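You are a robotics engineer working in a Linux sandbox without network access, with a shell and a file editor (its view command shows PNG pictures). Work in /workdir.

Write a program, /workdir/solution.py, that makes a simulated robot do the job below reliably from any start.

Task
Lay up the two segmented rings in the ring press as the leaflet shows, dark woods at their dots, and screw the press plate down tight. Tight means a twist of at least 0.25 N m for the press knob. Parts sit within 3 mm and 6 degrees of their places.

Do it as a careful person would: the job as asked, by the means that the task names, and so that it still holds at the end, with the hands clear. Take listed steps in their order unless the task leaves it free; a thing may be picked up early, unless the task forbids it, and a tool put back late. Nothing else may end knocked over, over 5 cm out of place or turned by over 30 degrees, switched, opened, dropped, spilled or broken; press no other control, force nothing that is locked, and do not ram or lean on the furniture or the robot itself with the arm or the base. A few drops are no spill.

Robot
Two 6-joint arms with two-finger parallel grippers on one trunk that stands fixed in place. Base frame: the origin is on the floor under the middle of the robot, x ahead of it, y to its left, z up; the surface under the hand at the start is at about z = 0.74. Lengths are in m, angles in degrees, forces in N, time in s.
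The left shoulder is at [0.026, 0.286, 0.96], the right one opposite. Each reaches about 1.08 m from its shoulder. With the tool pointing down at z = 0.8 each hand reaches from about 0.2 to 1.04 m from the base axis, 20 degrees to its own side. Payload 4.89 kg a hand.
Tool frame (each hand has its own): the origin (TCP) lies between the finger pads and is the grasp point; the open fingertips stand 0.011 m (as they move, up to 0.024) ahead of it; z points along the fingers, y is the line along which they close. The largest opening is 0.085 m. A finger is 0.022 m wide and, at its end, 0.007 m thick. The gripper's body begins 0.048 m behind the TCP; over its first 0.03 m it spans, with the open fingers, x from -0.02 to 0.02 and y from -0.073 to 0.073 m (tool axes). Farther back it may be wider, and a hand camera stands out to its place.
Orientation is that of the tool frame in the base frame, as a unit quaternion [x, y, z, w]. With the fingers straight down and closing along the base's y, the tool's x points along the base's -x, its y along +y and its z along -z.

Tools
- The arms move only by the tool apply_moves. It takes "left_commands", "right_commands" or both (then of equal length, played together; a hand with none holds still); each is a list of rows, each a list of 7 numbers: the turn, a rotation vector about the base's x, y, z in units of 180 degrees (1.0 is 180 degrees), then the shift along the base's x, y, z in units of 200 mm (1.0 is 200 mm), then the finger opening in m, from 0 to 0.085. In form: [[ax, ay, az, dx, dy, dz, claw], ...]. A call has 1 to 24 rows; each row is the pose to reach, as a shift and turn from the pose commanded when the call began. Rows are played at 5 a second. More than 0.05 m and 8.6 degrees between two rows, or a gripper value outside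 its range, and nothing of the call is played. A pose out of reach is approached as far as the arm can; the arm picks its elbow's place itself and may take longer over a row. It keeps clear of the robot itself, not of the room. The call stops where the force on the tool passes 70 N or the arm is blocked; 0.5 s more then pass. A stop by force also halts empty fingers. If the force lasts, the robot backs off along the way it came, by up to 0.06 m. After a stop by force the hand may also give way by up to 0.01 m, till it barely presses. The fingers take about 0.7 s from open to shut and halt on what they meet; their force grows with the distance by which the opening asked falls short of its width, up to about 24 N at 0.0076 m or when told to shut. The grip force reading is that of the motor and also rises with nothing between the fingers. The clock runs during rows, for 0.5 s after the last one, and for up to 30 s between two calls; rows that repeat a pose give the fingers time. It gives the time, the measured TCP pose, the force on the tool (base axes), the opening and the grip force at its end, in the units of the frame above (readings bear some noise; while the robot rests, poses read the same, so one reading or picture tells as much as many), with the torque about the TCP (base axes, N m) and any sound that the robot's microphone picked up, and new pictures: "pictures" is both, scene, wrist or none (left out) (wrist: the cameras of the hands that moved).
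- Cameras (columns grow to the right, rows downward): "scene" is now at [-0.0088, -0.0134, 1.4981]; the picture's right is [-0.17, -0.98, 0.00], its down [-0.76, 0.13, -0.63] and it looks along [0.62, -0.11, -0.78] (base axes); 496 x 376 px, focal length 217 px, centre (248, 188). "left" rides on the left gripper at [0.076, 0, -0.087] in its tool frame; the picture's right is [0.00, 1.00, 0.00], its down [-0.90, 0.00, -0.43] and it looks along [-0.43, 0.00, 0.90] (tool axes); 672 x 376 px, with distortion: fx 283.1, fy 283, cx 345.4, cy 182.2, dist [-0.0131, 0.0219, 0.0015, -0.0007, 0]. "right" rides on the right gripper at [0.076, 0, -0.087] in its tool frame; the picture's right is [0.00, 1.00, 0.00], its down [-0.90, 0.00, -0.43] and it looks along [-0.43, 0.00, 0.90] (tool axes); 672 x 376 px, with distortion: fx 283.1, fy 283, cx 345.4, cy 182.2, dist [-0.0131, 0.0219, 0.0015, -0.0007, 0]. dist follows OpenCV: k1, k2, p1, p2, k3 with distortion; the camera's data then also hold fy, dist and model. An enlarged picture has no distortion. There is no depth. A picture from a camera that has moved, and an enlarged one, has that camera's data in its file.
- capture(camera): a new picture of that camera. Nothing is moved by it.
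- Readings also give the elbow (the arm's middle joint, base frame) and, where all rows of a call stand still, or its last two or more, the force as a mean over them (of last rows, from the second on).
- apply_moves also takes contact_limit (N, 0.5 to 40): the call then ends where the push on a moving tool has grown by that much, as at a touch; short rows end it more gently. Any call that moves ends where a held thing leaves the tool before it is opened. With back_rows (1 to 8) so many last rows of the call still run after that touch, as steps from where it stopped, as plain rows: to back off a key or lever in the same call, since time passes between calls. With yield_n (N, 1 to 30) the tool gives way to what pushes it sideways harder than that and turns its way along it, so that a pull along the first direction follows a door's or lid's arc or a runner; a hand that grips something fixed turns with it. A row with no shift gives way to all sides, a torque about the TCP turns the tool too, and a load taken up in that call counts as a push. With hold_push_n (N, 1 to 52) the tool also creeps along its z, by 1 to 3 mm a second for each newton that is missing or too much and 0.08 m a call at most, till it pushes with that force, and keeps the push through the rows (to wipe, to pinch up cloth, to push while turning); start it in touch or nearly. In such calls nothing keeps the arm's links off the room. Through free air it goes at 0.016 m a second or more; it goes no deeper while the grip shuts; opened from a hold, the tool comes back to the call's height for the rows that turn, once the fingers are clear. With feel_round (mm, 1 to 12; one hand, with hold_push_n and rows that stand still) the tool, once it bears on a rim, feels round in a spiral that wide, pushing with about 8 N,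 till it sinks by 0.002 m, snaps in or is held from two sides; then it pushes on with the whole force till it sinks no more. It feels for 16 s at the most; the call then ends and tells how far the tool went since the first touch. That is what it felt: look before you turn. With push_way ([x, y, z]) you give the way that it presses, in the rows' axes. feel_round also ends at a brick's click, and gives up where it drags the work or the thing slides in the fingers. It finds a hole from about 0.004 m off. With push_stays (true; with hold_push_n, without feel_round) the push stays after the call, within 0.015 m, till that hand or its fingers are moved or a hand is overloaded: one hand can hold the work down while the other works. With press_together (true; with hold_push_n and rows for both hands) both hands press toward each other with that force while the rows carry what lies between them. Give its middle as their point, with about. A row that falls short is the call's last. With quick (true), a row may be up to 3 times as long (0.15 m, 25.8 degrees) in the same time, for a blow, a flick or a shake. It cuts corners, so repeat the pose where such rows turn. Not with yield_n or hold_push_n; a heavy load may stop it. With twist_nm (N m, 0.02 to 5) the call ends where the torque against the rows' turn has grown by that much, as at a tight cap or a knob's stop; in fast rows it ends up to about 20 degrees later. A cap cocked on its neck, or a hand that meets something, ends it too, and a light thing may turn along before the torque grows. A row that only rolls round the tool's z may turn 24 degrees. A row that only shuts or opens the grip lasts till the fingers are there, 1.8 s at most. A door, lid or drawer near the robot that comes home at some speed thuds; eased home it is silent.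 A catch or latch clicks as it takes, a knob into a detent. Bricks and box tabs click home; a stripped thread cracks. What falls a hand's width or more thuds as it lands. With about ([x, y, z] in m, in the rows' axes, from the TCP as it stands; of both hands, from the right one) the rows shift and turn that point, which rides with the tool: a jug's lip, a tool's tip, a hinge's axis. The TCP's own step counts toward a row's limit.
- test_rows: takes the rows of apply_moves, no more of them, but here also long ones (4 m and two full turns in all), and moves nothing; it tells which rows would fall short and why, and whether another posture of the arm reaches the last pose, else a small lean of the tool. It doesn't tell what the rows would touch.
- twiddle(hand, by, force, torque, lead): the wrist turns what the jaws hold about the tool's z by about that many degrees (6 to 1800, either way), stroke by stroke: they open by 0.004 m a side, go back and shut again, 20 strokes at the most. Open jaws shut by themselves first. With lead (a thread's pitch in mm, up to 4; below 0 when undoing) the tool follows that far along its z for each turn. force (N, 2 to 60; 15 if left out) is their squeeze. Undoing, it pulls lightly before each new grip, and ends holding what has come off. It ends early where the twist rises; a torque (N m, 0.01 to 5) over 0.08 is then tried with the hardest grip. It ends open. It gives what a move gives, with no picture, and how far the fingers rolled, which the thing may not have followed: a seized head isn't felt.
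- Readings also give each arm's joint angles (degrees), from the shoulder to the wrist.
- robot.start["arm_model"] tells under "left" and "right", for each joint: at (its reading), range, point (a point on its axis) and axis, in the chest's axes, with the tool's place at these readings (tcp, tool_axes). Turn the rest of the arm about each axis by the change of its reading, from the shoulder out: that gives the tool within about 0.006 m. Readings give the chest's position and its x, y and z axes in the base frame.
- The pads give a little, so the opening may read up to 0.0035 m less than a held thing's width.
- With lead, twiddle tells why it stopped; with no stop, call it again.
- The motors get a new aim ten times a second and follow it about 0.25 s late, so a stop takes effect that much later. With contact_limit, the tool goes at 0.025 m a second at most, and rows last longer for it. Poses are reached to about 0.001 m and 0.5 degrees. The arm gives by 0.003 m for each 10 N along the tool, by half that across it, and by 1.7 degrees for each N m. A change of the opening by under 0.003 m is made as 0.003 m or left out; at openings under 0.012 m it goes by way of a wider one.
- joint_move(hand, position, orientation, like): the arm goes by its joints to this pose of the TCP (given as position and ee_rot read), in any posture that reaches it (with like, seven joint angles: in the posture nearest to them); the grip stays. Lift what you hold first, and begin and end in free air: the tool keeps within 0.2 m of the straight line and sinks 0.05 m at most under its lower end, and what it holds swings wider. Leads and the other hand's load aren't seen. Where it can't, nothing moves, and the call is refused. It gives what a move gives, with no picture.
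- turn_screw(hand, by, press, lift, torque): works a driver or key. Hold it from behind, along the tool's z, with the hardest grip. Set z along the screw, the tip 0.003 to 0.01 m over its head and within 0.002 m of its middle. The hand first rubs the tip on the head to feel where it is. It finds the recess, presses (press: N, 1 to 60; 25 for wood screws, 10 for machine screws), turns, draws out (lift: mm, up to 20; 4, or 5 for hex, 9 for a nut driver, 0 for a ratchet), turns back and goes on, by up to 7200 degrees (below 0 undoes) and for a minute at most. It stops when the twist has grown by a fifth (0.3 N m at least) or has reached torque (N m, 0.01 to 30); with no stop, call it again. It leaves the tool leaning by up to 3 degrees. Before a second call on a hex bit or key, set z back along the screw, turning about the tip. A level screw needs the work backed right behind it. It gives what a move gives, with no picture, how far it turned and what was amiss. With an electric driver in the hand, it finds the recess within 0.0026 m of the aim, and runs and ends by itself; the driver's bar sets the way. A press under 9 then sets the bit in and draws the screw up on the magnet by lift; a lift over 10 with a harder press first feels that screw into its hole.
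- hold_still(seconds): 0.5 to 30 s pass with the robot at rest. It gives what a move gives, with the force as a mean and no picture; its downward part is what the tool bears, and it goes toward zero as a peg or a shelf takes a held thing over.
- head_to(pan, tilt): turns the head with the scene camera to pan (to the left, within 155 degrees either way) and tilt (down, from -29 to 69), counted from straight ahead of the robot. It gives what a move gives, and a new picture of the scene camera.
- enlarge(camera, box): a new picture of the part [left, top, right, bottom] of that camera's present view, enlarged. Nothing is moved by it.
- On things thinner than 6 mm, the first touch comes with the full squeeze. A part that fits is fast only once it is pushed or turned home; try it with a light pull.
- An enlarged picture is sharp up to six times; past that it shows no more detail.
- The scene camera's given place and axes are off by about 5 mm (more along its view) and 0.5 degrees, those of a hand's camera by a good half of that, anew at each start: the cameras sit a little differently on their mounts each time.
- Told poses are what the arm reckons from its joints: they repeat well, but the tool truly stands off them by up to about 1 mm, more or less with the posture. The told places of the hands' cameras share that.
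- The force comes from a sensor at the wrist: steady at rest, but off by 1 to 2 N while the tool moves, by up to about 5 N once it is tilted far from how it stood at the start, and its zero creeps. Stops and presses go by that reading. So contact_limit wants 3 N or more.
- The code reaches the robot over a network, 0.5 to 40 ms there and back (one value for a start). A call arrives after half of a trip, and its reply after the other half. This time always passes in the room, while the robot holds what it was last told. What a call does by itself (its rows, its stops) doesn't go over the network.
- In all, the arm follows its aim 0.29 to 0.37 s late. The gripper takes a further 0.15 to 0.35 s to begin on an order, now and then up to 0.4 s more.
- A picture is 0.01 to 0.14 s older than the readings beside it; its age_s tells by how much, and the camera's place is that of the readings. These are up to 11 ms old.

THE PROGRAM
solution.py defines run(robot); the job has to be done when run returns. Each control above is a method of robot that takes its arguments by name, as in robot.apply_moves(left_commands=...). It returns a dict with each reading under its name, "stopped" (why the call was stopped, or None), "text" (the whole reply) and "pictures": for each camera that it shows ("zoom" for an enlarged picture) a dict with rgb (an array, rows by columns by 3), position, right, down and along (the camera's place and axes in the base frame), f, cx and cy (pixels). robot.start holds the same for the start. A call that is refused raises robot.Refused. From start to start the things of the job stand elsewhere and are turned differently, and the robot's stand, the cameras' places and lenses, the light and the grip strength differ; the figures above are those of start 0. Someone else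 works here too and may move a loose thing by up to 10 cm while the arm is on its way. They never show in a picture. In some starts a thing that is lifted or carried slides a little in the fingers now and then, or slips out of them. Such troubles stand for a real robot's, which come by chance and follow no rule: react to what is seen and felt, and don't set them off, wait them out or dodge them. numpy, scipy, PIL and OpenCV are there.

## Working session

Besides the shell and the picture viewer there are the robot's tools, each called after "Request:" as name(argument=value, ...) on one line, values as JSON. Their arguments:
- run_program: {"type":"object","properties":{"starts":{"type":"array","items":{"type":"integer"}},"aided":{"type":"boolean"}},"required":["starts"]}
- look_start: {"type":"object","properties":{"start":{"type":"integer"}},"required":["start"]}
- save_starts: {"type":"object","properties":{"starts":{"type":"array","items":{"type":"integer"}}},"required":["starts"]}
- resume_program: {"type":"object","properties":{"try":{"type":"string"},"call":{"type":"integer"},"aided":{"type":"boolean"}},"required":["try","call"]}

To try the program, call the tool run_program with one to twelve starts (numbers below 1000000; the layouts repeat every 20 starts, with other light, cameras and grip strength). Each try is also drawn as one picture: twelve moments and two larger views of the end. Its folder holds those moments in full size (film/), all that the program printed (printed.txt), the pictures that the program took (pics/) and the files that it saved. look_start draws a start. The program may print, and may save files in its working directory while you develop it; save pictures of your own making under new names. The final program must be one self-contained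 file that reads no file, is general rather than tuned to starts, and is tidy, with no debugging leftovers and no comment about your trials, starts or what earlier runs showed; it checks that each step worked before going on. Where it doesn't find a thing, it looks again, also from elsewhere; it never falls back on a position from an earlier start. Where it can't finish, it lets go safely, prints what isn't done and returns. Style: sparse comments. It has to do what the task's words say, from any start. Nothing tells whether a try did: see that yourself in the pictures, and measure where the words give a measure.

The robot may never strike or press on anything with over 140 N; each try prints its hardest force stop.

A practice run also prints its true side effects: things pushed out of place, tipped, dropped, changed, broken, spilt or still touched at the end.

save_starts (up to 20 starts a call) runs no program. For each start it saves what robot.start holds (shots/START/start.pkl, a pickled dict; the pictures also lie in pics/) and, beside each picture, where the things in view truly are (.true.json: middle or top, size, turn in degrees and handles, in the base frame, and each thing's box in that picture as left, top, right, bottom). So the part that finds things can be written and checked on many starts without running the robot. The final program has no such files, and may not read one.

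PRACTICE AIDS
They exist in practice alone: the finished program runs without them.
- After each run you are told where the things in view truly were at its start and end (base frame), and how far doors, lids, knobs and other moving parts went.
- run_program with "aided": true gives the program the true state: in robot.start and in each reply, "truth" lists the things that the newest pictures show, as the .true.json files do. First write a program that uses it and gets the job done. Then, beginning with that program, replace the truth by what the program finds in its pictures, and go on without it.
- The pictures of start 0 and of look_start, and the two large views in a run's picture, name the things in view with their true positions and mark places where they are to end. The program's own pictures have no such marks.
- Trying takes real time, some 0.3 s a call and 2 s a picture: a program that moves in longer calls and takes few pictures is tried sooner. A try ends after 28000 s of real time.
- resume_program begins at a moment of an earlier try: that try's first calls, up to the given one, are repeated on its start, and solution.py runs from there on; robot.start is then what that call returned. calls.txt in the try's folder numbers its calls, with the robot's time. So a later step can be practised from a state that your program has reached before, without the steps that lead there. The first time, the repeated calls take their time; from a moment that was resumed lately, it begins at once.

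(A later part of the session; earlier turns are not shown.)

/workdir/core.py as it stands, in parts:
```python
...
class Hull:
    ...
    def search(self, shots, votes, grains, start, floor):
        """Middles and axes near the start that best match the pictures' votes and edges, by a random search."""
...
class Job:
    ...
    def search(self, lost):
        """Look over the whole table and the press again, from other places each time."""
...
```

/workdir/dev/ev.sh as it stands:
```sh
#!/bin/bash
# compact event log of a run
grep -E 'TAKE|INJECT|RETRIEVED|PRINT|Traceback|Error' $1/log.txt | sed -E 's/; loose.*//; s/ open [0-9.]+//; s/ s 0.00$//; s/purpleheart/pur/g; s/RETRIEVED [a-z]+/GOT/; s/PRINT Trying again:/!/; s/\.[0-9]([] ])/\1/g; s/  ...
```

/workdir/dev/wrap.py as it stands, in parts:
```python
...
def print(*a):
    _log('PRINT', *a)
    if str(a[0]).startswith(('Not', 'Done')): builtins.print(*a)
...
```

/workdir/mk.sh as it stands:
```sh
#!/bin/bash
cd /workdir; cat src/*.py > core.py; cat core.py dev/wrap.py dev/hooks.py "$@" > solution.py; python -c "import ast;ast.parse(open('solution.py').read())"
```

Request:
run_program(starts=[468,573])

```text
start 468: the program ran to its end; ended at 852 s after 426 calls; force stops 0; side effects: none; picture: runs/038_start468/film.png
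truly, at the start (base frame, m): walnut segment middle [0.607, -0.151, 0.75], turned 25.0 degrees; walnut segment middle [0.69, -0.135, 0.75], turned -147.0 degrees; walnut segment middle [0.618, 0.237, 0.75], turned -174.0 degrees; walnut segment middle [0.698, -0.229, 0.75], turned -163.0 degrees; maple segment middle [0.61, 0.167, 0.75], turned 67.0 degrees; maple segment middle [0.752, 0.315, 0.75], turned 63.0 degrees; maple segment middle [0.602, -0.232, 0.75], turned -32.0 degrees; maple segment middle [0.607, 0.374, 0.75], turned 134.0 degrees; purpleheart segment middle [0.767, 0.241, 0.75], turned -169.0 degrees; purpleheart segment middle [0.757, -0.138, 0.75], turned 2.0 degrees; purpleheart segment middle [0.606, -0.021, 0.75], turned -158.0 degrees; purpleheart segment middle [0.894, -0.214, 0.75], turned 108.0 degrees; cherry segment middle [0.714, 0.202, 0.75], turned -179.0 degrees; cherry segment middle [0.888, -0.1, 0.75], turned -28.0 degrees; cherry segment middle [0.831, 0.272, 0.75], turned -162.0 degrees; cherry segment middle [0.87, 0.361, 0.75], turned 57.0 degrees
truly, at the end (base frame, m): walnut segment middle [0.72, 0.044, 0.768], turned 180.0 degrees; walnut segment middle [0.77, -0.004, 0.768], turned -90.0 degrees; maple segment middle [0.735, 0.009, 0.768], turned -135.0 degrees; purpleheart segment middle [0.718, 0.023, 0.788], turned -157.0 degrees; purpleheart segment middle [0.791, -0.008, 0.788], turned -67.0 degrees; cherry segment middle [0.748, -0.007, 0.788], turned -112.0 degrees; cherry segment middle [0.719, 0.066, 0.788], turned 158.0 degrees; cherry segment middle [0.82, 0.022, 0.788], turned -22.0 degrees; press plate middle [0.77, 0.045, 0.813], turned -101.0 degrees; nylon washer middle [0.77, 0.044, 0.832],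 turned -33.0 degrees; press knob middle [0.77, 0.045, 0.849], turned -83.0 degrees; walnut spacer middle [0.685, 0.475, 0.786], turned -90.0 degrees; walnut spacer middle [0.685, 0.425, 0.786], turned -90.0 degrees; walnut spacer middle [0.685, 0.525, 0.786], turned -90.0 degrees; walnut spacer middle [0.685, 0.575, 0.786], turned -90.0 degrees; peg board middle [0.685, 0.5, 0.754], turned -90.0 degrees
Done: both rings are laid up and the press plate is screwed down tight.

start 573: the program ran to its end; ended at 672 s after 342 calls; force stops 0; side effects: none; picture: runs/038_start573/film.png
truly, at the start (base frame, m): walnut segment middle [0.434, 0.009, 0.75], turned -100.0 degrees; walnut segment middle [0.711, -0.128, 0.75], turned 166.0 degrees; walnut segment middle [0.681, 0.239, 0.75], turned 1.0 degrees; walnut segment middle [0.457, -0.097, 0.75], turned -173.0 degrees; maple segment middle [0.419, 0.138, 0.75], turned 76.0 degrees; maple segment middle [0.487, 0.242, 0.75], turned -111.0 degrees; maple segment middle [0.51, -0.231, 0.75], turned 163.0 degrees; maple segment middle [0.495, 0.317, 0.75], turned 51.0 degrees; purpleheart segment middle [0.607, 0.196, 0.75], turned 177.0 degrees; purpleheart segment middle [0.614, -0.11, 0.75], turned 5.0 degrees; purpleheart segment middle [0.538, -0.116, 0.75], turned 131.0 degrees; purpleheart segment middle [0.695, -0.215, 0.75], turned -177.0 degrees; cherry segment middle [0.553, 0.194, 0.75], turned -179.0 degrees; cherry segment middle [0.815, -0.092, 0.75], turned -73.0 degrees; cherry segment middle [0.635, 0.27, 0.75], turned 178.0 degrees; cherry segment middle [0.608, 0.36, 0.75], turned -168.0 degrees
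truly, at the end (base frame, m): walnut segment middle [0.62, -0.005, 0.768], turned -90.0 degrees; walnut segment middle [0.571, 0.044, 0.768], turned -180.0 degrees; maple segment middle [0.585, 0.009, 0.768], turned -135.0 degrees; purpleheart segment middle [0.641, -0.006, 0.788], turned -67.0 degrees; purpleheart segment middle [0.568, 0.023, 0.788], turned -157.0 degrees; cherry segment middle [0.6, -0.007, 0.788], turned -112.0 degrees; cherry segment middle [0.569, 0.065, 0.788], turned 158.0 degrees; cherry segment middle [0.671, 0.024, 0.788], turned -23.0 degrees; press plate middle [0.62, 0.045, 0.813], turned -93.0 degrees; nylon washer middle [0.62, 0.044, 0.832], turned 137.0 degrees; press knob middle [0.62, 0.045, 0.849], turned -18.0 degrees; walnut spacer middle [0.535, 0.425, 0.786], turned -90.0 degrees; walnut spacer middle [0.535, 0.475, 0.786], turned -90.0 degrees; walnut spacer middle [0.535, 0.525, 0.786], turned -90.0 degrees; walnut spacer middle [0.535, 0.575, 0.786], turned -90.0 degrees; peg board middle [0.535, 0.5, 0.754], turned -90.0 degrees
Done: both rings are laid up and the press plate is screwed down tight.
```

```bash
cd /workdir; for r in runs/038_*; do echo == $r; grep -B8 -A3 "FELT TOP" $r/log.txt | sed -E "s/'(left|right)_commands'/c/" | cut -c1-230; grep PRINT $r/log.txt;  done; grep -E "measure 3" runs/038_start468/log.txt | cut -c1-120; dev/ev.sh runs/038_start468
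```

```text
== runs/038_start468
[418 837s]   . apply_moves {c: 3} [0.7695 0.0453 0.867 ] F [-3.2  1.7 -0.4] T 0.25 o 0.0416 | None | 
[419 839s]   . apply_moves {c: 3} [0.7696 0.0452 0.8671] F [ 0.4  3.6 -3.9] T 0.55 o 0.0413 | None | 
[420 841s]   . apply_moves {c: 1} [0.7697 0.0442 0.8674] F [-0.2  0.5 -0.3] T 0.02 o 0.0599 | None | 
[421 842s]   . apply_moves {c: 1} [0.7696 0.045  0.8672] F [-0.1  0.6 -0.3] T 0.02 o 0.0599 | None | 
[422 843s]   . apply_moves {c: 1} [0.7696 0.0449 0.9075] F [ 0.   0.4 -0.5] T 0.0 o 0.0599 | None | 
[423 844s]   . apply_moves {c: 1} [0.7696 0.0448 0.9075] F [-0.2  0.4 -0.7] T 0.02 o 0.0 | None | 
[424 848s]   . apply_moves {c: 13, 'contact_limit': 4.0} [0.7699 0.0451 0.8865] F [-0.1  0.6  0.5] T 0.0 o 0.0 | stopped in row 13 (left hand): the force on the tool changed by as much as was asked; the commanded pose now lies on 
[425 848s]   . apply_moves {c: 1} [0.7695 0.0449 0.9068] F [-0.1  0.5 -1.5] T 0.0 o 0.0 | None | 
[425 848s] FELT TOP 862.2 expected 861.6
[426 852s]   . apply_moves {c: 16} [0.4192 0.4501 1.0997] F [ 0.2  0.3 -0.4] T 0.01 o 0.0 | None | 
[426 852s] PRINT Done: both rings are laid up and the press plate is screwed down tight.
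[426 852s] END cpu 22.261905919
[310 508s] PRINT Trying again: the purpleheart met something on its way in
[426 852s] PRINT Done: both rings are laid up and the press plate is screwed down tight.
== runs/038_start573
[334 658s]   . apply_moves {c: 3} [0.6202 0.0453 0.8665] F [-1.2 -1.2 -0.2] T 0.32 o 0.0416 | None | 
[335 660s]   . apply_moves {c: 3} [0.6202 0.0453 0.8665] F [ 1.8 -1.  -0.5] T 0.55 o 0.0416 | None | 
[336 661s]   . apply_moves {c: 1} [0.6202 0.0452 0.8675] F [-0.4 -0.7 -0.9] T -0.01 o 0.0601 | None | 
[337 662s]   . apply_moves {c: 1} [0.6201 0.0451 0.8674] F [-0.3 -0.4 -0.5] T 0.0 o 0.0601 | None | 
[338 663s]   . apply_moves {c: 1} [0.6203 0.0453 0.907 ] F [-0.5 -0.6 -1.3] T -0.01 o 0.0601 | None | 
[339 664s]   . apply_moves {c: 1} [0.6203 0.0452 0.9069] F [-0.9 -0.7 -1. ] T -0.01 o 0.0 | None | 
[340 667s]   . apply_moves {c: 12, 'contact_limit': 4.0} [0.6204 0.0451 0.8866] F [-0.4 -0.3  0.5] T 0.01 o 0.0 | stopped in row 12 (left hand): the force on the tool changed by as much as was asked; the commanded pose now lies on
[341 668s]   . apply_moves {c: 1} [0.6205 0.0452 0.9069] F [-0.3 -0.6 -1.2] T -0.02 o 0.0 | None | 
[341 668s] FELT TOP 862.3 expected 862.1
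[342 672s]   . apply_moves {c: 14} [0.42   0.45   1.0995] F [-0.6 -0.6 -0.6] T -0.01 o 0.0 | None | 
[342 672s] PRINT Done: both rings are laid up and the press plate is screwed down tight.
[342 672s] END cpu 16.443230961999998
[342 672s] PRINT Done: both rings are laid up and the press plate is screwed down tight.
[171 284s] measure 3 walnut [ 0.4  0.9 -0.9] 0.9 tilt 1.8 s 0.88 
[171 284s] measure 3 walnut [1.  0.6 0.8] 0.1 tilt 3.2 s 0.73 
[171 284s] measure 3 walnut [ 0.4  0.4 -0.2] -1.2 tilt 2.8 s 0.93 
[171 284s] measure 3 walnut [-0.4 -0.   0.1] 0.3 tilt 1.9 s 0.97 
[171 284s] measure 3 maple [ 0.3  0.2 -0.6] -0.9 tilt 1.2 s 0.99 
[171 284s] measure 3 maple [ 0.3 -0.1 -0.1] 0.1 tilt 0.9 s 1.00 
[171 284s] measure 3 maple [ 0.2  0.3 -0.3] -0.6 tilt 0.8 s 0.98 
[171 284s] measure 3 maple [ 0.2  0.2 -0.1] 0.2 tilt 0.6 s 0.97 
[299 492s] measure 3 purpleheart [ 0.3  0.8 -0.3] 0.3 tilt 1.3 s 0.88 
[299 492s] measure 3 purpleheart [-1.   0.6  0.2] -1.0 tilt 1.5 s 0.94 
[299 492s] measure 3 purpleheart [-0.3 -0.3 -0.2] -0.1 tilt 2.9 s 0.96 
[299 492s] measure 3 purpleheart [ 3.4 -0.1 -0.8] 2.1 tilt 2.3 s 0.71 
[299 492s] measure 3 cherry [ 0.7 -0.4 -0.6] -0.2 tilt 0.8 s 0.93 
[299 492s] measure 3 cherry [ 0.   0.  -0.5] -0.4 tilt 1.1 s 0.87 
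[299 492s] measure 3 cherry [0.3 0.6 0. ] 0.3 tilt 0.8 s 0.99 
[299 492s] measure 3 cherry [-0.9 -2.   0.1] 0.3 tilt 0.7 s 0.92 
[327 533s] measure 3 purpleheart [ 0.3  0.9 -0.2] 0.4 tilt 1.3 s 0.87 
[327 533s] measure 3 purpleheart [-1.1  0.5  0.3] -0.9 tilt 1.6 s 0.95 
[327 533s] measure 3 purpleheart [-0.4 -0.2 -0.1] -0.5 tilt 3.1 s 0.93 
[327 533s] measure 3 cherry [ 0.6 -0.3 -0.3] -0.1 tilt 0.5 s 0.94 
[327 533s] measure 3 cherry [-0.1  0.  -0.8] -0.2 tilt 0.9 s 0.83 
[327 533s] measure 3 cherry [0.2 0.5 0.1] 0.2 tilt 0.6 s 0.99 
[327 533s] measure 3 cherry [-0.6 -1.9 -0.1] 0.7 tilt 1.2 s 0.97 
[348 562s] measure 3 purpleheart [0.3 0.7 0. ] 0.6 tilt 1.3 s 0.88 
[348 562s] measure 3 purpleheart [-1.1  0.6  0.2] -0.9 tilt 1.6 s 0.93 
[348 562s] measure 3 purpleheart [-0.3 -0.3 -0.1] -0.2 tilt 3.0 s 0.96 
[348 562s] measure 3 cherry [ 0.6 -0.4 -0.5] -0.3 tilt 1.1 s 0.93 
[348 562s] measure 3 cherry [ 0.   0.1 -0.4] -0.4 tilt 1.4 s 0.94 
[348 562s] measure 3 cherry [0.2 0.7 0.1] 0.3 tilt 0.9 s 0.99 
[348 562s] measure 3 cherry [-0.7 -1.9 -0.1] 0.6 tilt 0.8 s 0.97 
[348 562s] measure 3 purpleheart [ 1.4 -0.9 -0.9] 1.4 tilt 2.3 s 0.85 
[41] TAKE right walnut [ 697 -231. 739] yaw -162 tilt 0 s 0.90 cost 0 lean 37 yaw 107 -> walnut [818 44 757] yaw -0 tilt 0.0
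[55] TAKE right walnut [ 605 -152 739] yaw 25 tilt 0 s 0.88 cost 0 lean 37 yaw 115 -> walnut [720 44 757] yaw 180 tilt 0.0
[70] TAKE right walnut [ 689 -135 739] yaw -147 tilt 0 s 0.95 cost 0 lean 37 yaw -57 -> walnut [769 93 757] yaw 90 tilt 0.0
[85] TAKE left walnut [617 237 739] yaw -174 tilt 0 s 0.88 cost 1 lean 37 yaw 95 -> walnut [769 -5 757] yaw -90 tilt 0.0
[101] TAKE left maple [606 374 739] yaw 133 tilt 0 s 0.90 cost 0 lean 37 yaw -136 -> maple [804 79. 757] yaw 45 tilt 0.0
[116] TAKE left maple [610 166 739] yaw 67 tilt 0 s 0.87 cost 0 lean 37 yaw -23 -> maple [804 9 757] yaw -45 tilt 0.0
[131] TAKE left maple [752 313 739] yaw 63 tilt 0 s 0.96 cost 0 lean 37 yaw 153 -> maple [734 79. 757] yaw 135 tilt 0.0
[147] TAKE right maple [ 599 -233 739] yaw -32 tilt 0 s 0.80 cost 1 lean 37 yaw 58 -> maple [734 9 757] yaw -135 tilt 0.0
[171] TAKE right pur [604 -21 739] yaw -158 tilt 0 s 0.82 cost 0 lean 37 yaw -68 -> pur [718 22 777] yaw -157 tilt 0.0
[184] TAKE right pur [ 757 -138 739] yaw 1 tilt 0 s 0.92 cost 0 lean 37 yaw -88 -> pur [820 65 777] yaw 22 tilt 0.0
[197] TAKE left pur [766 241 739] yaw -168 tilt 0 s 0.94 cost 1 lean 37 yaw -79 -> pur [748 95 777] yaw 112 tilt 0.0
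[211] TAKE right pur [ 894 -214 739] yaw 107 tilt 0 s 0.78 cost 8 lean 0 yaw -72 -> pur [790 -7 777] yaw -67 tilt 0.0
[227] TAKE right cherry [ 887. -100 739] yaw -28 tilt 0 s 0.93 cost 0 lean 37 yaw -118 -> cherry [748 -7 777] yaw -112 tilt 0.0
[243] TAKE left cherry [830 271 739] yaw -161 tilt 0 s 0.87 cost 1 lean 30 yaw -72 -> cherry [718 65 777] yaw 157 tilt 0.0
[258] TAKE right cherry [712 201 739] yaw -178 tilt 0 s 0.84 cost 2 lean 30 yaw -89 -> cherry [790 95 777] yaw 67 tilt 0.0
[274] TAKE left cherry [869 361 739] yaw 57 tilt 0 s 0.79 cost 7 lean 20 yaw -33 -> cherry [820 22 777] yaw -22 tilt 0.0
[299] TAKE left pur [792. -10 776] yaw -65 tilt 0 s 0.71 cost 0 lean 30 yaw -155 -> pur [790 -7 777] yaw -67 tilt 0.0
[310] ! the pur met something on its way in
[321] GOT pur [579 3 739] yaw 45 tilt 0 s 0.94
[327] TAKE left pur [579 2 739] yaw 45 tilt 0 s 0.91 cost 1 lean 30 yaw -45 -> pur [790 -7 777] yaw -67 tilt 0.0
[348] TAKE left plate [944 244 739] yaw -7 tilt 0 s 0.95 cost 2 lean 0 yaw -8 -> plate [769 44 797] yaw -18 tilt 0.0
[362] TAKE left washer [986 108 739] yaw 0 tilt 0 s 0.73 cost 4 lean -20 yaw -30 -> washer [769 44 827] yaw 11 tilt 0.0
[375] TAKE right knob [ 962 -100 739] yaw -36 tilt 0 s 0.89 cost 7 lean -20 yaw -37 -> knob [579 4 739] yaw 45 tilt 0.0
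[393] GOT knob [579 4. 739] yaw -15 tilt 0 s 0.96
[393] TAKE left knob [580. 4 739] yaw -15 tilt 0 s 0.92 cost 0 lean 0 yaw -15 -> knob [769 44 835] yaw 121 tilt 0.0
[426] PRINT Done: both rings are laid up and the press plate is screwed down tight.
```

```bash
cd /workdir; awk '/^\[(21[1-9]|22[0-7]|27[4-9]|28[0-9]|29[0-9]|30[0-9]|31[0-2]) /' runs/038_start468/log.txt | sed -E "s/'(left|right)_commands'/c/; s/stopped in row ([0-9]+).*/STOP \1/; s/apply_moves//" | grep -v "measure 3" | cut -c1-170
```

```text
[211 341s] press [-0.3  0.3  0.5] -0.07 score 1.0
[211 341s] measure 1 purpleheart [0.2 0.1 0. ] -0.2 tilt 0.0 s 0.95 
[211 341s] TAKE right purpleheart [ 894.6 -214.3  739.1] yaw 107.6 tilt 0.0 s 0.78 cost 8.8 lean 0 yaw -72 open 0.070 -> purpleheart [790.8  -7.1 777.1] yaw -67.5 tilt 0.
[212 346s]   .  {c: 20} [0.4349 0.4319 1.0882] F [-0.1  0.  -0.2] T 0.0 o 0.0316 | None | 
[213 347s]   .  {c: 2} [0.4201 0.4492 1.1   ] F [0.1 0.6 0. ] T 0.01 o 0.0316 | None | 
[214 348s]   .  {c: 1} [ 0.4202 -0.45    1.1   ] F [-0.7  0.1 -0.8] T 0.0 o 0.0707 | None | 
[215 353s]   .  {c: 18} [ 0.8918 -0.2055  0.795 ] F [-0.1  0.3  0.3] T 0.02 o 0.0707 | None | 
[217 354s]   .  {c: 1} [ 0.8909 -0.2067  0.7953] F [0.3 0.6 0.1] T 0.02 o 0.0707 | None | 
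[218 356s]   .  {c: 1, 'contact_limit': 5.0} [ 0.8901 -0.2065  0.7636] F [-0.1  0.7  0.3] T 0.0 o 0.0707 | None | 
[219 357s]   .  {c: 1} [ 0.8911 -0.2063  0.7637] F [-1.1 -0.3  4. ] T 0.02 o 0.0559 | None | 
[220 362s]   .  {c: 20} [ 0.8175 -0.0635  0.8281] F [-0.3  0.1 -1.1] T 0.01 o 0.0559 | None | 
[221 364s]   .  {c: 7} [ 0.7938 -0.0157  0.8336] F [-0.3 -0.4 -0.9] T 0.0 o 0.0559 | None | 
[222 364s] held before [-9.2 -0.6 24.6]
[222 364s] held purpleheart [789.5  -7.6 809. ] yaw -67.7 tilt 0.3 s 1.00 tool [-9.   1.  24.6] 
[222 364s] press [-0.6  0.1  0.5] -0.0 score 1.0
[223 365s]   .  {c: 1} [ 0.7947 -0.0147  0.8348] F [-0.5 -0.1 -0.7] T 0.0 o 0.0559 | None | 
[224 367s]   .  {c: 2, 'contact_limit': 4.0} [ 0.7951 -0.0154  0.8016] F [-0.2  0.4  0.5] T 0.01 o 0.0559 | STOP 2
[224 367s] let go
[225 369s]   .  {c: 1} [ 0.7951 -0.0154  0.8017] F [-0.2  0.3  0.3] T 0.01 o 0.0624 | None | 
[226 370s]   .  {c: 1} [ 0.7944 -0.0152  0.8417] F [ 0.1 -0.2 -0.1] T 0.0 o 0.0624 | None | 
[227 370s] press [-0.6  0.3  0.5] 0.02 score 0.98
[227 370s] measure 1 purpleheart [1.3 0.7 0. ] -0.6 tilt 0.0 s 0.97 
[227 370s] TAKE right cherry [ 887.  -100.1  739.1] yaw -28.1 tilt 0.0 s 0.93 cost 0.2 lean 37 yaw -118 open 0.040 -> cherry [748.3  -7.1 777.1] yaw -112.5 tilt 0.0 s 0.0
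[274 457s] press [-0.5 -0.4  0.4] 0.02 score 0.98
[274 457s] measure 1 cherry [0.2 0.3 0. ] -0.0 tilt 0.0 s 1.00 
[274 457s] TAKE left cherry [869.8 361.6 739.1] yaw 57.0 tilt 0.0 s 0.79 cost 7.2 lean 20 yaw -33 open 0.040 -> cherry [820.8  22.9 777.1] yaw -22.5 tilt 0.0 s 0.00
[275 462s]   .  {c: 20} [ 0.4537 -0.3973  1.0799] F [-0.4  0.4 -0.4] T 0.01 o 0.0316 | None | 
[276 463s]   .  {c: 3} [ 0.4198 -0.4501  1.1001] F [-0.4  0.4 -0.2] T 0.0 o 0.0316 | None | 
[277 464s]   .  {c: 1} [0.42   0.4491 1.1005] F [-0.1  0.4 -0.3] T 0.01 o 0.0397 | None | 
[278 468s]   .  {c: 15} [0.8811 0.3539 0.8063] F [0.5 0.7 1.1] T 0.04 o 0.0397 | None | 
[280 469s]   .  {c: 1} [0.8809 0.3528 0.8065] F [0.  0.1 1. ] T 0.01 o 0.0397 | None | 
[281 471s]   .  {c: 1, 'contact_limit': 5.0} [0.8804 0.3527 0.7742] F [0.2 0.2 1.4] T 0.02 o 0.0397 | None | 
[282 472s]   .  {c: 1} [0.8807 0.3538 0.7743] F [0.3 0.3 1.1] T 0.03 o 0.0259 | None | 
[283 476s]   .  {c: 14} [0.8208 0.0085 0.8441] F [-0.8  1.5 -0.1] T -0.05 o 0.0259 | None | 
[284 476s] held before [ 0.3 -0.  37.6]
[284 476s] held cherry [825.7  21.4 811.3] yaw -22.6 tilt 1.2 s 0.96 tool [ 1.7 -0.5 35.6] 
[284 476s] press [-0.2  0.4  0. ] 0.01 score 1.0
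[285 477s]   .  {c: 1} [0.8213 0.0069 0.8421] F [-1.   1.  -0.2] T -0.05 o 0.0259 | None | 
[286 479s]   .  {c: 3, 'contact_limit': 4.0} [0.816  0.0097 0.8118] F [-0.9  1.1  0.6] T -0.05 o 0.0259 | STOP 3
[287 480s]   .  {c: 2} [0.8141 0.0096 0.8134] F [-0.8  1.  -0.4] T -0.05 o 0.0259 | None | 
[288 481s]   .  {c: 1, 'contact_limit': 6.0} [0.8142 0.0098 0.8116] F [-0.5  1.4  1.1] T -0.03 o 0.0259 | STOP 1
[288 481s] let go
[289 482s]   .  {c: 1} [0.8142 0.0098 0.8115] F [-0.9  1.3 -0.2] T -0.05 o 0.0316 | None | 
[290 483s]   .  {c: 1} [0.8146 0.0099 0.8514] F [-0.8  0.5 -1. ] T -0.02 o 0.0316 | None | 
[291 483s] press [-0.4  0.6  0.1] -0.02 score 1.0
[291 483s] measure 1 cherry [-1.   0.2  0. ] 0.0 tilt 0.0 s 0.80 
[292 484s]   .  {c: 1} [0.8143 0.0098 0.8707] F [-0.8  1.  -0.3] T -0.09 o 0.0316 | None | 
[293 486s]   .  {c: 1} [0.8145 0.0099 0.8716] F [-1.   1.3 -0.8] T -0.09 o 0.0853 | None | 
[294 488s]   .  {c: 10} [ 0.705  -0.0508  0.9112] F [0.  0.4 0. ] T 0.0 o 0.0853 | None | 
[296 490s]   .  {c: 7} [0.7478 0.0443 0.9379] F [-0.7  0.4 -1.1] T -0.02 o 0.0853 | None | 
[298 492s]   .  {c: 5} [0.815  0.1574 0.9034] F [ 0.4 -0.3  1.1] T 0.0 o 0.0853 | None | 
[299 492s] press [0.5 1.  0.1] 0.02 score 1.0
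[299 492s] press [ 0.2  0.5 -0.3] 0.04 score 1.0
[299 492s] press [ 0.  -0.7 -0.3] -0.03 score 1.0
[299 492s] TAKE left purpleheart [792.  -10.3 776.3] yaw -65.4 tilt 0.0 s 0.71 cost 0.9 lean 30 yaw -155 open 0.040 -> purpleheart [790.8  -7.1 777.1] yaw -67.5 tilt 0.0 
[300 494s]   .  {c: 1} [0.8148 0.1571 0.9035] F [ 0.5 -0.3  0.8] T -0.01 o 0.04 | None | 
[301 498s]   .  {c: 20} [ 0.7824 -0.015   0.8891] F [-1.2  1.4 -1.1] T -0.13 o 0.04 | None | 
[302 500s]   .  {c: 3} [ 0.782  -0.0149  0.8428] F [-1.4  1.4 -1.2] T -0.11 o 0.04 | None | 
[304 501s]   .  {c: 1} [ 0.7802 -0.0139  0.8433] F [-1.7  0.8 -1.6] T -0.07 o 0.04 | None | 
[305 503s]   .  {c: 1, 'contact_limit': 5.0} [ 0.78   -0.0137  0.8111] F [-1.6  1.1 -1.3] T -0.11 o 0.04 | None | 
[306 504s]   .  {c: 1} [ 0.78   -0.0137  0.8111] F [-1.4  1.4 -1. ] T -0.12 o 0.0259 | None | 
[307 506s]   .  {c: 4} [ 0.7808 -0.0117  0.844 ] F [-1.6  1.4 -1.5] T -0.14 o 0.0259 | None | 
[308 506s] held before [-8.   0.  35.5]
[308 506s] held purpleheart [790.7  -7.4 809.7] yaw -67.7 tilt 0.5 s 1.00 tool [-7.7 -0.2 35.2] 
[308 506s] press [-0.1  1.  -0. ] 0.03 score 0.5
[309 506s]   .  {c: 1} [ 0.7807 -0.0117  0.8439] F [-1.4  1.2 -1.4] T -0.12 o 0.0259 | None | 
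[310 508s]   .  {c: 2, 'contact_limit': 4.0} [ 0.781  -0.0119  0.8307] F [-1.2  1.2  0.2] T -0.07 o 0.0259 | STOP 1
[310 508s] PRINT Trying again: the purpleheart met something on its way in
[311 512s]   .  {c: 19} [ 0.5871 -0.0034  0.8053] F [0.5 0.4 1.3] T 0.04 o 0.0259 | None | 
[312 515s]   .  {c: 1, 'contact_limit': 4.0} [ 0.587  -0.0031  0.7733] F [-0.2  0.4  2.3] T 0.04 o 0.0259 | STOP 1
[312 515s] let go
```

```bash
cd /workdir; python - <<'E'
import cv2
im=cv2.imread('runs/038_start468/ov_0284_held.jpg'); cv2.imwrite('/tmp/h.png', cv2.resize(im[330:700,450:950],None,fx=1.6,fy=1.6))
E
python - <<'E'
import glob,re,numpy as np
rows=[]
for f in sorted(glob.glob('/workdir/runs/03[348]_*/log.txt')+glob.glob('/workdir/runs/028_*/log.txt')):
    lean=None;b=None
    for l in open(f):
        m=re.search(r'TAKE \w+ (\w+).* lean (-?\d+)',l)
        if m: kind,lean=m[1],int(m[2]); first=True
        m=re.search(r'held before \[(.*)\]',l)
        if m: b=np.array(m[1].split(),float)
        m=re.search(r'held (\w+) .* s ([\d.]+) tool \[(.*?)\]',l)
        if m and m[1] in('walnut','maple','purpleheart','cherry'):
            d=np.array(m[3].split(),float)-b; rows.append((f[14:26],l.split()[0],m[1],lean,float(m[2]),*d.round(1)))
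a=np.array([r[3:] for r in rows],float)
for lean in np.unique(a[:,0]):
    s=a[a[:,0]==lean]; print(lean,len(s),s[:,2:].mean(0).round(2),s[:,2:].std(0).round(2))
for r in rows:
    if abs(r[-1])>1.3 or abs(r[-3])>1.8: print(r[:5],np.array(r[5:]))
E
```

```text
0.0 1 [0.2 1.6 0. ] [0. 0. 0.]
20.0 1 [ 1.4 -0.5 -2. ] [0. 0. 0.]
30.0 102 [ 0.06 -0.23  0.07] [0.72 0.54 0.62]
37.0 133 [ 0.07 -0.11  0.09] [0.66 0.5  0.73]
('028_start121', '[104', 'maple', 37, 0.91) [-1.9  0.2  2.4]
('028_start122', '[76', 'walnut', 37, 1.0) [-2.7  0.7  3.9]
('028_start122', '[132', 'maple', 37, 0.95) [-2.1 -0.4  4.2]
('028_start124', '[127', 'maple', 37, 0.95) [-1.2 -0.8 -1.5]
('028_start124', '[162', 'purpleheart', 30, 1.0) [ 1.1 -0.7  1.4]
('028_start126', '[195', 'purpleheart', 30, 1.0) [-2.1 -0.4 -1. ]
('033_start125', '[262', 'cherry', 30, 1.0) [-2.  -0.8  3.7]
('034_start203', '[413', 'cherry', 37, 1.0) [ 1.1 -1.   1.4]
('038_start468', '[284', 'cherry', 20, 0.96) [ 1.4 -0.5 -2. ]
```

View /tmp/h.png

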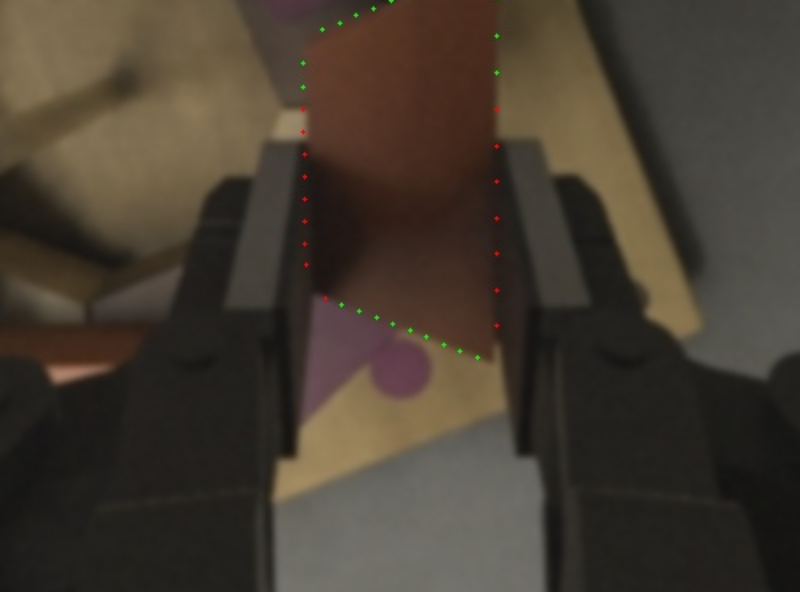

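```bash
cd /workdir; ./mk.sh; cp core.py solution.py; rm -rf /tmp/src_v6; cp -r src /tmp/src_v6; python -c "import solution"; grep -n -E "open\(|pickle|_log|imwrite|truth" solution.py; awk 'length>120' solution.py
```

```text
(no output)
```

Request:
run_program(starts=[613,634,655,676,697,718,739,748])

```text
start 613: the program ran to its end; ended at 686 s after 344 calls; force stops 0; side effects: none; picture: runs/039_start613/film.png
truly, at the start (base frame, m): walnut segment middle [0.434, 0.009, 0.75], turned -100.0 degrees; walnut segment middle [0.711, -0.128, 0.75], turned 166.0 degrees; walnut segment middle [0.681, 0.239, 0.75], turned 1.0 degrees; walnut segment middle [0.457, -0.097, 0.75], turned -173.0 degrees; maple segment middle [0.419, 0.138, 0.75], turned 76.0 degrees; maple segment middle [0.487, 0.242, 0.75], turned -111.0 degrees; maple segment middle [0.51, -0.231, 0.75], turned 163.0 degrees; maple segment middle [0.495, 0.317, 0.75], turned 51.0 degrees; purpleheart segment middle [0.607, 0.196, 0.75], turned 177.0 degrees; purpleheart segment middle [0.614, -0.11, 0.75], turned 5.0 degrees; purpleheart segment middle [0.538, -0.116, 0.75], turned 131.0 degrees; purpleheart segment middle [0.695, -0.215, 0.75], turned -177.0 degrees; cherry segment middle [0.553, 0.194, 0.75], turned -179.0 degrees; cherry segment middle [0.815, -0.092, 0.75], turned -73.0 degrees; cherry segment middle [0.635, 0.27, 0.75], turned 178.0 degrees; cherry segment middle [0.608, 0.36, 0.75], turned -168.0 degrees
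truly, at the end (base frame, m): walnut segment middle [0.62, -0.004, 0.768], turned -90.0 degrees; walnut segment middle [0.571, 0.044, 0.768], turned -180.0 degrees; maple segment middle [0.585, 0.01, 0.768], turned -135.0 degrees; purpleheart segment middle [0.569, 0.023, 0.788], turned -158.0 degrees; purpleheart segment middle [0.641, -0.007, 0.788], turned -67.0 degrees; cherry segment middle [0.569, 0.066, 0.788], turned 157.0 degrees; cherry segment middle [0.671, 0.023, 0.788], turned -22.0 degrees; cherry segment middle [0.599, -0.006, 0.788], turned -112.0 degrees; press plate middle [0.62, 0.045, 0.813], turned -113.0 degrees; nylon washer middle [0.62, 0.045, 0.832], turned 139.0 degrees; press knob middle [0.62, 0.045, 0.849], turned -24.0 degrees; walnut spacer middle [0.535, 0.475, 0.786], turned -90.0 degrees; walnut spacer middle [0.535, 0.425, 0.786], turned -90.0 degrees; walnut spacer middle [0.535, 0.525, 0.786], turned -90.0 degrees; walnut spacer middle [0.535, 0.575, 0.786], turned -90.0 degrees; peg board middle [0.535, 0.5, 0.754], turned -90.0 degrees
Trying again: a purpleheart is not where it was
Done: both rings are laid up and the press plate is screwed down tight.

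start 634: the program ran to its end; ended at 742 s after 375 calls; force stops 0; side effects: none; picture: runs/039_start634/film.png
truly, at the start (base frame, m): walnut segment middle [0.431, -0.2, 0.75], turned 58.0 degrees; walnut segment middle [0.631, -0.199, 0.75], turned 178.0 degrees; walnut segment middle [0.539, 0.233, 0.75], turned -126.0 degrees; walnut segment middle [0.678, -0.338, 0.75], turned -173.0 degrees; maple segment middle [0.515, 0.063, 0.75], turned 172.0 degrees; maple segment middle [0.64, 0.225, 0.75], turned -81.0 degrees; maple segment middle [0.498, -0.269, 0.75], turned -119.0 degrees; maple segment middle [0.404, 0.07, 0.75], turned -120.0 degrees; purpleheart segment middle [0.649, 0.108, 0.75], turned 30.0 degrees; purpleheart segment middle [0.683, -0.231, 0.75], turned -8.0 degrees; purpleheart segment middle [0.497, -0.09, 0.75], turned 153.0 degrees; purpleheart segment middle [0.771, -0.326, 0.75], turned 127.0 degrees; cherry segment middle [0.529, 0.15, 0.75], turned 101.0 degrees; cherry segment middle [0.829, -0.076, 0.75], turned -69.0 degrees; cherry segment middle [0.846, 0.028, 0.75], turned 177.0 degrees; cherry segment middle [0.714, 0.186, 0.75], turned 22.0 degrees
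truly, at the end (base frame, m): walnut segment middle [0.67, -0.104, 0.768], turned -90.0 degrees; walnut segment middle [0.622, -0.055, 0.768], turned 180.0 degrees; maple segment middle [0.635, -0.09, 0.768], turned -135.0 degrees; purpleheart segment middle [0.62, -0.076, 0.788], turned -158.0 degrees; purpleheart segment middle [0.649, -0.005, 0.788], turned 113.0 degrees; purpleheart segment middle [0.691, -0.106, 0.788], turned -68.0 degrees; cherry segment middle [0.649, -0.106, 0.788], turned -112.0 degrees; cherry segment middle [0.619, -0.034, 0.788], turned 157.0 degrees; press plate middle [0.671, -0.055, 0.813], turned -121.0 degrees; nylon washer middle [0.67, -0.055, 0.832], turned -59.0 degrees; press knob middle [0.67, -0.055, 0.849], turned -35.0 degrees; walnut spacer middle [0.585, 0.475, 0.786], turned -90.0 degrees; walnut spacer middle [0.585, 0.425, 0.786], turned -90.0 degrees; walnut spacer middle [0.585, 0.375, 0.786], turned -90.0 degrees; walnut spacer middle [0.585, 0.325, 0.786], turned -90.0 degrees; balance weight middle [0.55, 0.55, 0.75], turned -180.0 degrees
Trying again: a purpleheart slipped out
Done: both rings are laid up and the press plate is screwed down tight.

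start 655: the program ran to its end; ended at 725 s after 348 calls; force stops 0; side effects: none; picture: runs/039_start655/film.png
truly, at the start (base frame, m): walnut segment middle [0.554, -0.073, 0.75], turned -28.0 degrees; walnut segment middle [0.81, -0.328, 0.75], turned 156.0 degrees; walnut segment middle [0.653, 0.241, 0.75], turned 144.0 degrees; walnut segment middle [0.751, -0.306, 0.75], turned -161.0 degrees; maple segment middle [0.581, 0.073, 0.75], turned -14.0 degrees; maple segment middle [0.766, 0.288, 0.75], turned 123.0 degrees; maple segment middle [0.537, -0.288, 0.75], turned 112.0 degrees; maple segment middle [0.59, 0.246, 0.75], turned 22.0 degrees; purpleheart segment middle [0.692, 0.176, 0.75], turned 71.0 degrees; purpleheart segment middle [0.746, -0.212, 0.75], turned 13.0 degrees; purpleheart segment middle [0.612, -0.224, 0.75], turned 49.0 degrees; purpleheart segment middle [0.883, -0.259, 0.75], turned 149.0 degrees; cherry segment middle [0.727, 0.093, 0.75], turned -179.0 degrees; cherry segment middle [0.914, -0.076, 0.75], turned -35.0 degrees; cherry segment middle [0.78, 0.094, 0.75], turned 179.0 degrees; cherry segment middle [0.948, 0.282, 0.75], turned 7.0 degrees
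truly, at the end (base frame, m): walnut segment middle [0.672, -0.055, 0.768], turned 180.0 degrees; walnut segment middle [0.72, -0.105, 0.768], turned -90.0 degrees; maple segment middle [0.685, -0.09, 0.768], turned -135.0 degrees; purpleheart segment middle [0.742, -0.107, 0.788], turned -68.0 degrees; purpleheart segment middle [0.698, -0.005, 0.788], turned 112.0 degrees; purpleheart segment middle [0.669, -0.077, 0.788], turned -158.0 degrees; cherry segment middle [0.699, -0.107, 0.788], turned -113.0 degrees; cherry segment middle [0.669, -0.035, 0.788], turned 157.0 degrees; press plate middle [0.721, -0.055, 0.813], turned -119.0 degrees; nylon washer middle [0.72, -0.056, 0.832], turned -79.0 degrees; press knob middle [0.72, -0.055, 0.849], turned 139.0 degrees; walnut spacer middle [0.635, 0.475, 0.786], turned -90.0 degrees; walnut spacer middle [0.635, 0.425, 0.786], turned -90.0 degrees; walnut spacer middle [0.635, 0.375, 0.786], turned -90.0 degrees; walnut spacer middle [0.635, 0.325, 0.786], turned -90.0 degrees; peg board middle [0.635, 0.4, 0.754], turned -90.0 degrees
Done: both rings are laid up and the press plate is screwed down tight.

start 676: the program ran to its end; ended at 747 s after 364 calls; force stops 0; side effects: none; picture: runs/039_start676/film.png
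truly, at the start (base frame, m): walnut segment middle [0.47, 0.035, 0.75], turned 65.0 degrees; walnut segment middle [0.725, -0.241, 0.75], turned 29.0 degrees; walnut segment middle [0.549, 0.203, 0.75], turned -13.0 degrees; walnut segment middle [0.628, -0.182, 0.75], turned -175.0 degrees; maple segment middle [0.532, 0.071, 0.75], turned -11.0 degrees; maple segment middle [0.707, 0.363, 0.75], turned -101.0 degrees; maple segment middle [0.534, -0.218, 0.75], turned -24.0 degrees; maple segment middle [0.503, 0.288, 0.75], turned 28.0 degrees; purpleheart segment middle [0.716, 0.225, 0.75], turned 155.0 degrees; purpleheart segment middle [0.728, -0.167, 0.75], turned -15.0 degrees; purpleheart segment middle [0.652, -0.11, 0.75], turned -179.0 degrees; purpleheart segment middle [0.825, -0.217, 0.75], turned 116.0 degrees; cherry segment middle [0.629, 0.214, 0.75], turned 179.0 degrees; cherry segment middle [0.867, -0.084, 0.75], turned -19.0 degrees; cherry segment middle [0.777, 0.205, 0.75], turned -177.0 degrees; cherry segment middle [0.769, 0.312, 0.75], turned 4.0 degrees
truly, at the end (base frame, m): walnut segment middle [0.72, -0.004, 0.768], turned -90.0 degrees; walnut segment middle [0.671, 0.045, 0.768], turned 179.0 degrees; maple segment middle [0.685, 0.011, 0.768], turned -136.0 degrees; purpleheart segment middle [0.742, -0.006, 0.788], turned -67.0 degrees; purpleheart segment middle [0.699, 0.096, 0.788], turned 112.0 degrees; purpleheart segment middle [0.669, 0.024, 0.788], turned -158.0 degrees; cherry segment middle [0.698, -0.006, 0.788], turned -112.0 degrees; cherry segment middle [0.669, 0.065, 0.788], turned 157.0 degrees; press plate middle [0.721, 0.045, 0.813], turned -124.0 degrees; nylon washer middle [0.72, 0.045,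 0.832], turned -118.0 degrees; press knob middle [0.72, 0.045, 0.849], turned -141.0 degrees; walnut spacer middle [0.635, 0.425, 0.786], turned -90.0 degrees; walnut spacer middle [0.635, 0.475, 0.786], turned -90.0 degrees; walnut spacer middle [0.635, 0.525, 0.786], turned -90.0 degrees; walnut spacer middle [0.635, 0.575, 0.786], turned -90.0 degrees; peg board middle [0.635, 0.5, 0.754], turned -90.0 degrees
Trying again: a purpleheart slipped out
Done: both rings are laid up and the press plate is screwed down tight.

start 697: the program ran to its end; ended at 729 s after 478 calls; force stops 0; side effects: none; picture: runs/039_start697/film.png
truly, at the start (base frame, m): walnut segment middle [0.447, -0.056, 0.75], turned -175.0 degrees; walnut segment middle [0.632, -0.232, 0.75], turned 2.0 degrees; walnut segment middle [0.645, 0.262, 0.75], turned 78.0 degrees; walnut segment middle [0.573, -0.222, 0.75], turned -168.0 degrees; maple segment middle [0.509, 0.2, 0.75], turned 3.0 degrees; maple segment middle [0.625, 0.331, 0.75], turned 177.0 degrees; maple segment middle [0.494, -0.269, 0.75], turned -131.0 degrees; maple segment middle [0.454, 0.372, 0.75], turned -177.0 degrees; purpleheart segment middle [0.618, 0.179, 0.75], turned -33.0 degrees; purpleheart segment middle [0.651, -0.158, 0.75], turned -3.0 degrees; purpleheart segment middle [0.513, -0.174, 0.75], turned -20.0 degrees; purpleheart segment middle [0.711, -0.292, 0.75], turned -10.0 degrees; cherry segment middle [0.488, 0.074, 0.75], turned 174.0 degrees; cherry segment middle [0.696, -0.136, 0.75], turned -6.0 degrees; cherry segment middle [0.786, 0.08, 0.75], turned 154.0 degrees; cherry segment middle [0.736, 0.33, 0.75], turned 33.0 degrees
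truly, at the end (base frame, m): walnut segment middle [0.62, 0.044, 0.768], turned 89.0 degrees; walnut segment middle [0.571, -0.005, 0.768], turned 180.0 degrees; walnut segment middle [0.62, -0.055, 0.768], turned -90.0 degrees; maple segment middle [0.586, -0.039, 0.768], turned -135.0 degrees; maple segment middle [0.585, 0.03, 0.768], turned 134.0 degrees; purpleheart segment middle [0.57, -0.027, 0.788], turned -158.0 degrees; purpleheart segment middle [0.641, -0.057, 0.788], turned -68.0 degrees; purpleheart segment middle [0.6, 0.046, 0.788], turned 113.0 degrees; cherry segment middle [0.569, 0.015, 0.788], turned 157.0 degrees; cherry segment middle [0.599, -0.057, 0.788], turned -113.0 degrees; press plate middle [0.621, -0.005, 0.813], turned -109.0 degrees; nylon washer middle [0.62, -0.005, 0.832], turned 25.0 degrees; press knob middle [0.43, -0.006, 0.753], turned -45.0 degrees; walnut spacer middle [0.535, 0.425, 0.786], turned -90.0 degrees; walnut spacer middle [0.535, 0.475, 0.786], turned -90.0 degrees; walnut spacer middle [0.535, 0.375, 0.786], turned -90.0 degrees
Trying again: a knob slipped out
Not finished: there is no room to take a washer. Left to do: 1 washer, 1 knob.

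start 718: the program ran to its end; ended at 709 s after 343 calls; force stops 0; side effects: none; picture: runs/039_start718/film.png
truly, at the start (base frame, m): walnut segment middle [0.449, -0.127, 0.75], turned 179.0 degrees; walnut segment middle [0.69, -0.3, 0.75], turned -168.0 degrees; walnut segment middle [0.422, 0.144, 0.75], turned 85.0 degrees; walnut segment middle [0.437, -0.231, 0.75], turned 179.0 degrees; maple segment middle [0.39, 0.071, 0.75], turned 115.0 degrees; maple segment middle [0.604, 0.183, 0.75], turned 67.0 degrees; maple segment middle [0.497, -0.279, 0.75], turned -91.0 degrees; maple segment middle [0.423, 0.277, 0.75], turned 11.0 degrees; purpleheart segment middle [0.489, 0.078, 0.75], turned -165.0 degrees; purpleheart segment middle [0.62, -0.211, 0.75], turned -13.0 degrees; purpleheart segment middle [0.542, -0.214, 0.75], turned 164.0 degrees; purpleheart segment middle [0.77, -0.192, 0.75], turned -75.0 degrees; cherry segment middle [0.563, 0.104, 0.75], turned 55.0 degrees; cherry segment middle [0.685, -0.238, 0.75], turned 99.0 degrees; cherry segment middle [0.686, 0.111, 0.75], turned 170.0 degrees; cherry segment middle [0.748, 0.271, 0.75], turned 88.0 degrees
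truly, at the end (base frame, m): walnut segment middle [0.62, -0.104, 0.768], turned -90.0 degrees; walnut segment middle [0.571, -0.056, 0.768], turned 180.0 degrees; maple segment middle [0.585, -0.09, 0.768], turned -135.0 degrees; purpleheart segment middle [0.569, -0.076, 0.788], turned -158.0 degrees; purpleheart segment middle [0.599, -0.005, 0.788], turned 112.0 degrees; purpleheart segment middle [0.641, -0.106, 0.788], turned -68.0 degrees; cherry segment middle [0.599, -0.107, 0.788], turned -112.0 degrees; cherry segment middle [0.569, -0.035, 0.788], turned 158.0 degrees; press plate middle [0.621, -0.055, 0.813], turned -120.0 degrees; nylon washer middle [0.621, -0.055, 0.832], turned -49.0 degrees; press knob middle [0.62, -0.055, 0.849], turned 85.0 degrees; walnut spacer middle [0.535, 0.475, 0.786], turned -90.0 degrees; walnut spacer middle [0.535, 0.425, 0.786], turned -90.0 degrees; walnut spacer middle [0.535, 0.375, 0.786], turned -90.0 degrees; walnut spacer middle [0.535, 0.325, 0.786], turned -90.0 degrees; balance weight middle [0.5, 0.55, 0.75], turned 180.0 degrees
Done: both rings are laid up and the press plate is screwed down tight.

start 739: the program ran to its end; ended at 732 s after 366 calls; force stops 0; side effects: none; picture: runs/039_start739/film.png
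truly, at the start (base frame, m): walnut segment middle [0.595, -0.267, 0.75], turned -148.0 degrees; walnut segment middle [0.729, -0.346, 0.75], turned -9.0 degrees; walnut segment middle [0.638, 0.176, 0.75], turned 143.0 degrees; walnut segment middle [0.614, -0.36, 0.75], turned -37.0 degrees; maple segment middle [0.494, -0.004, 0.75], turned -124.0 degrees; maple segment middle [0.693, 0.161, 0.75], turned 179.0 degrees; maple segment middle [0.545, -0.362, 0.75], turned -16.0 degrees; maple segment middle [0.418, 0.054, 0.75], turned -77.0 degrees; purpleheart segment middle [0.667, 0.056, 0.75], turned -87.0 degrees; purpleheart segment middle [0.666, -0.26, 0.75], turned -8.0 degrees; purpleheart segment middle [0.504, -0.184, 0.75], turned -164.0 degrees; purpleheart segment middle [0.798, -0.402, 0.75], turned -97.0 degrees; cherry segment middle [0.589, 0.085, 0.75], turned -170.0 degrees; cherry segment middle [0.756, -0.262, 0.75], turned 68.0 degrees; cherry segment middle [0.859, -0.019, 0.75], turned -160.0 degrees; cherry segment middle [0.822, 0.221, 0.75], turned -115.0 degrees
truly, at the end (base frame, m): walnut segment middle [0.67, -0.154, 0.768], turned -90.0 degrees; walnut segment middle [0.621, -0.105, 0.768], turned 180.0 degrees; maple segment middle [0.635, -0.14, 0.768], turned -135.0 degrees; purpleheart segment middle [0.649, -0.054, 0.788], turned 112.0 degrees; purpleheart segment middle [0.692, -0.157, 0.788], turned -68.0 degrees; purpleheart segment middle [0.619, -0.127, 0.788], turned -157.0 degrees; cherry segment middle [0.619, -0.085, 0.788], turned 158.0 degrees; cherry segment middle [0.691, -0.053, 0.788], turned 68.0 degrees; cherry segment middle [0.649, -0.157, 0.788], turned -113.0 degrees; press plate middle [0.671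, -0.105, 0.813], turned -118.0 degrees; nylon washer middle [0.671, -0.105, 0.832], turned 143.0 degrees; press knob middle [0.67, -0.105, 0.849], turned -154.0 degrees; walnut spacer middle [0.585, 0.425, 0.786], turned -90.0 degrees; walnut spacer middle [0.585, 0.375, 0.786], turned -90.0 degrees; walnut spacer middle [0.585, 0.325, 0.786], turned -90.0 degrees; balance weight middle [0.55, 0.5, 0.75], turned 180.0 degrees
Trying again: a purpleheart is not where it was
Done: both rings are laid up and the press plate is screwed down tight.

start 748: the program ran to its end; ended at 815 s after 388 calls; force stops 0; side effects: none; picture: runs/039_start748/film.png
truly, at the start (base frame, m): walnut segment middle [0.607, -0.151, 0.75], turned 25.0 degrees; walnut segment middle [0.69, -0.135, 0.75], turned -147.0 degrees; walnut segment middle [0.618, 0.237, 0.75], turned -174.0 degrees; walnut segment middle [0.698, -0.229, 0.75], turned -163.0 degrees; maple segment middle [0.61, 0.167, 0.75], turned 67.0 degrees; maple segment middle [0.752, 0.315, 0.75], turned 63.0 degrees; maple segment middle [0.602, -0.232, 0.75], turned -32.0 degrees; maple segment middle [0.607, 0.374, 0.75], turned 134.0 degrees; purpleheart segment middle [0.767, 0.241, 0.75], turned -169.0 degrees; purpleheart segment middle [0.757, -0.138, 0.75], turned 2.0 degrees; purpleheart segment middle [0.606, -0.021, 0.75], turned -158.0 degrees; purpleheart segment middle [0.894, -0.214, 0.75], turned 108.0 degrees; cherry segment middle [0.714, 0.202, 0.75], turned -179.0 degrees; cherry segment middle [0.888, -0.1, 0.75], turned -28.0 degrees; cherry segment middle [0.831, 0.272, 0.75], turned -162.0 degrees; cherry segment middle [0.87, 0.361, 0.75], turned 57.0 degrees
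truly, at the end (base frame, m): walnut segment middle [0.77, -0.004, 0.768], turned -90.0 degrees; walnut segment middle [0.721, 0.044, 0.768], turned 180.0 degrees; maple segment middle [0.735, 0.01, 0.768], turned -135.0 degrees; purpleheart segment middle [0.791, -0.007, 0.788], turned -68.0 degrees; purpleheart segment middle [0.719, 0.024, 0.788], turned -158.0 degrees; cherry segment middle [0.719, 0.065, 0.788], turned 157.0 degrees; cherry segment middle [0.748, -0.006, 0.788], turned -112.0 degrees; cherry segment middle [0.821, 0.023, 0.788], turned -23.0 degrees; press plate middle [0.771, 0.045, 0.813], turned -99.0 degrees; nylon washer middle [0.77, 0.045, 0.832], turned -35.0 degrees; press knob middle [0.77, 0.045, 0.849], turned -80.0 degrees; walnut spacer middle [0.685, 0.475, 0.786], turned -90.0 degrees; walnut spacer middle [0.685, 0.425, 0.786], turned -90.0 degrees; walnut spacer middle [0.685, 0.525, 0.786], turned -90.0 degrees; walnut spacer middle [0.685, 0.575, 0.786], turned -90.0 degrees; peg board middle [0.685, 0.5, 0.754], turned -90.0 degrees
Trying again: a maple is not where it was
Done: both rings are laid up and the press plate is screwed down tight.
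```

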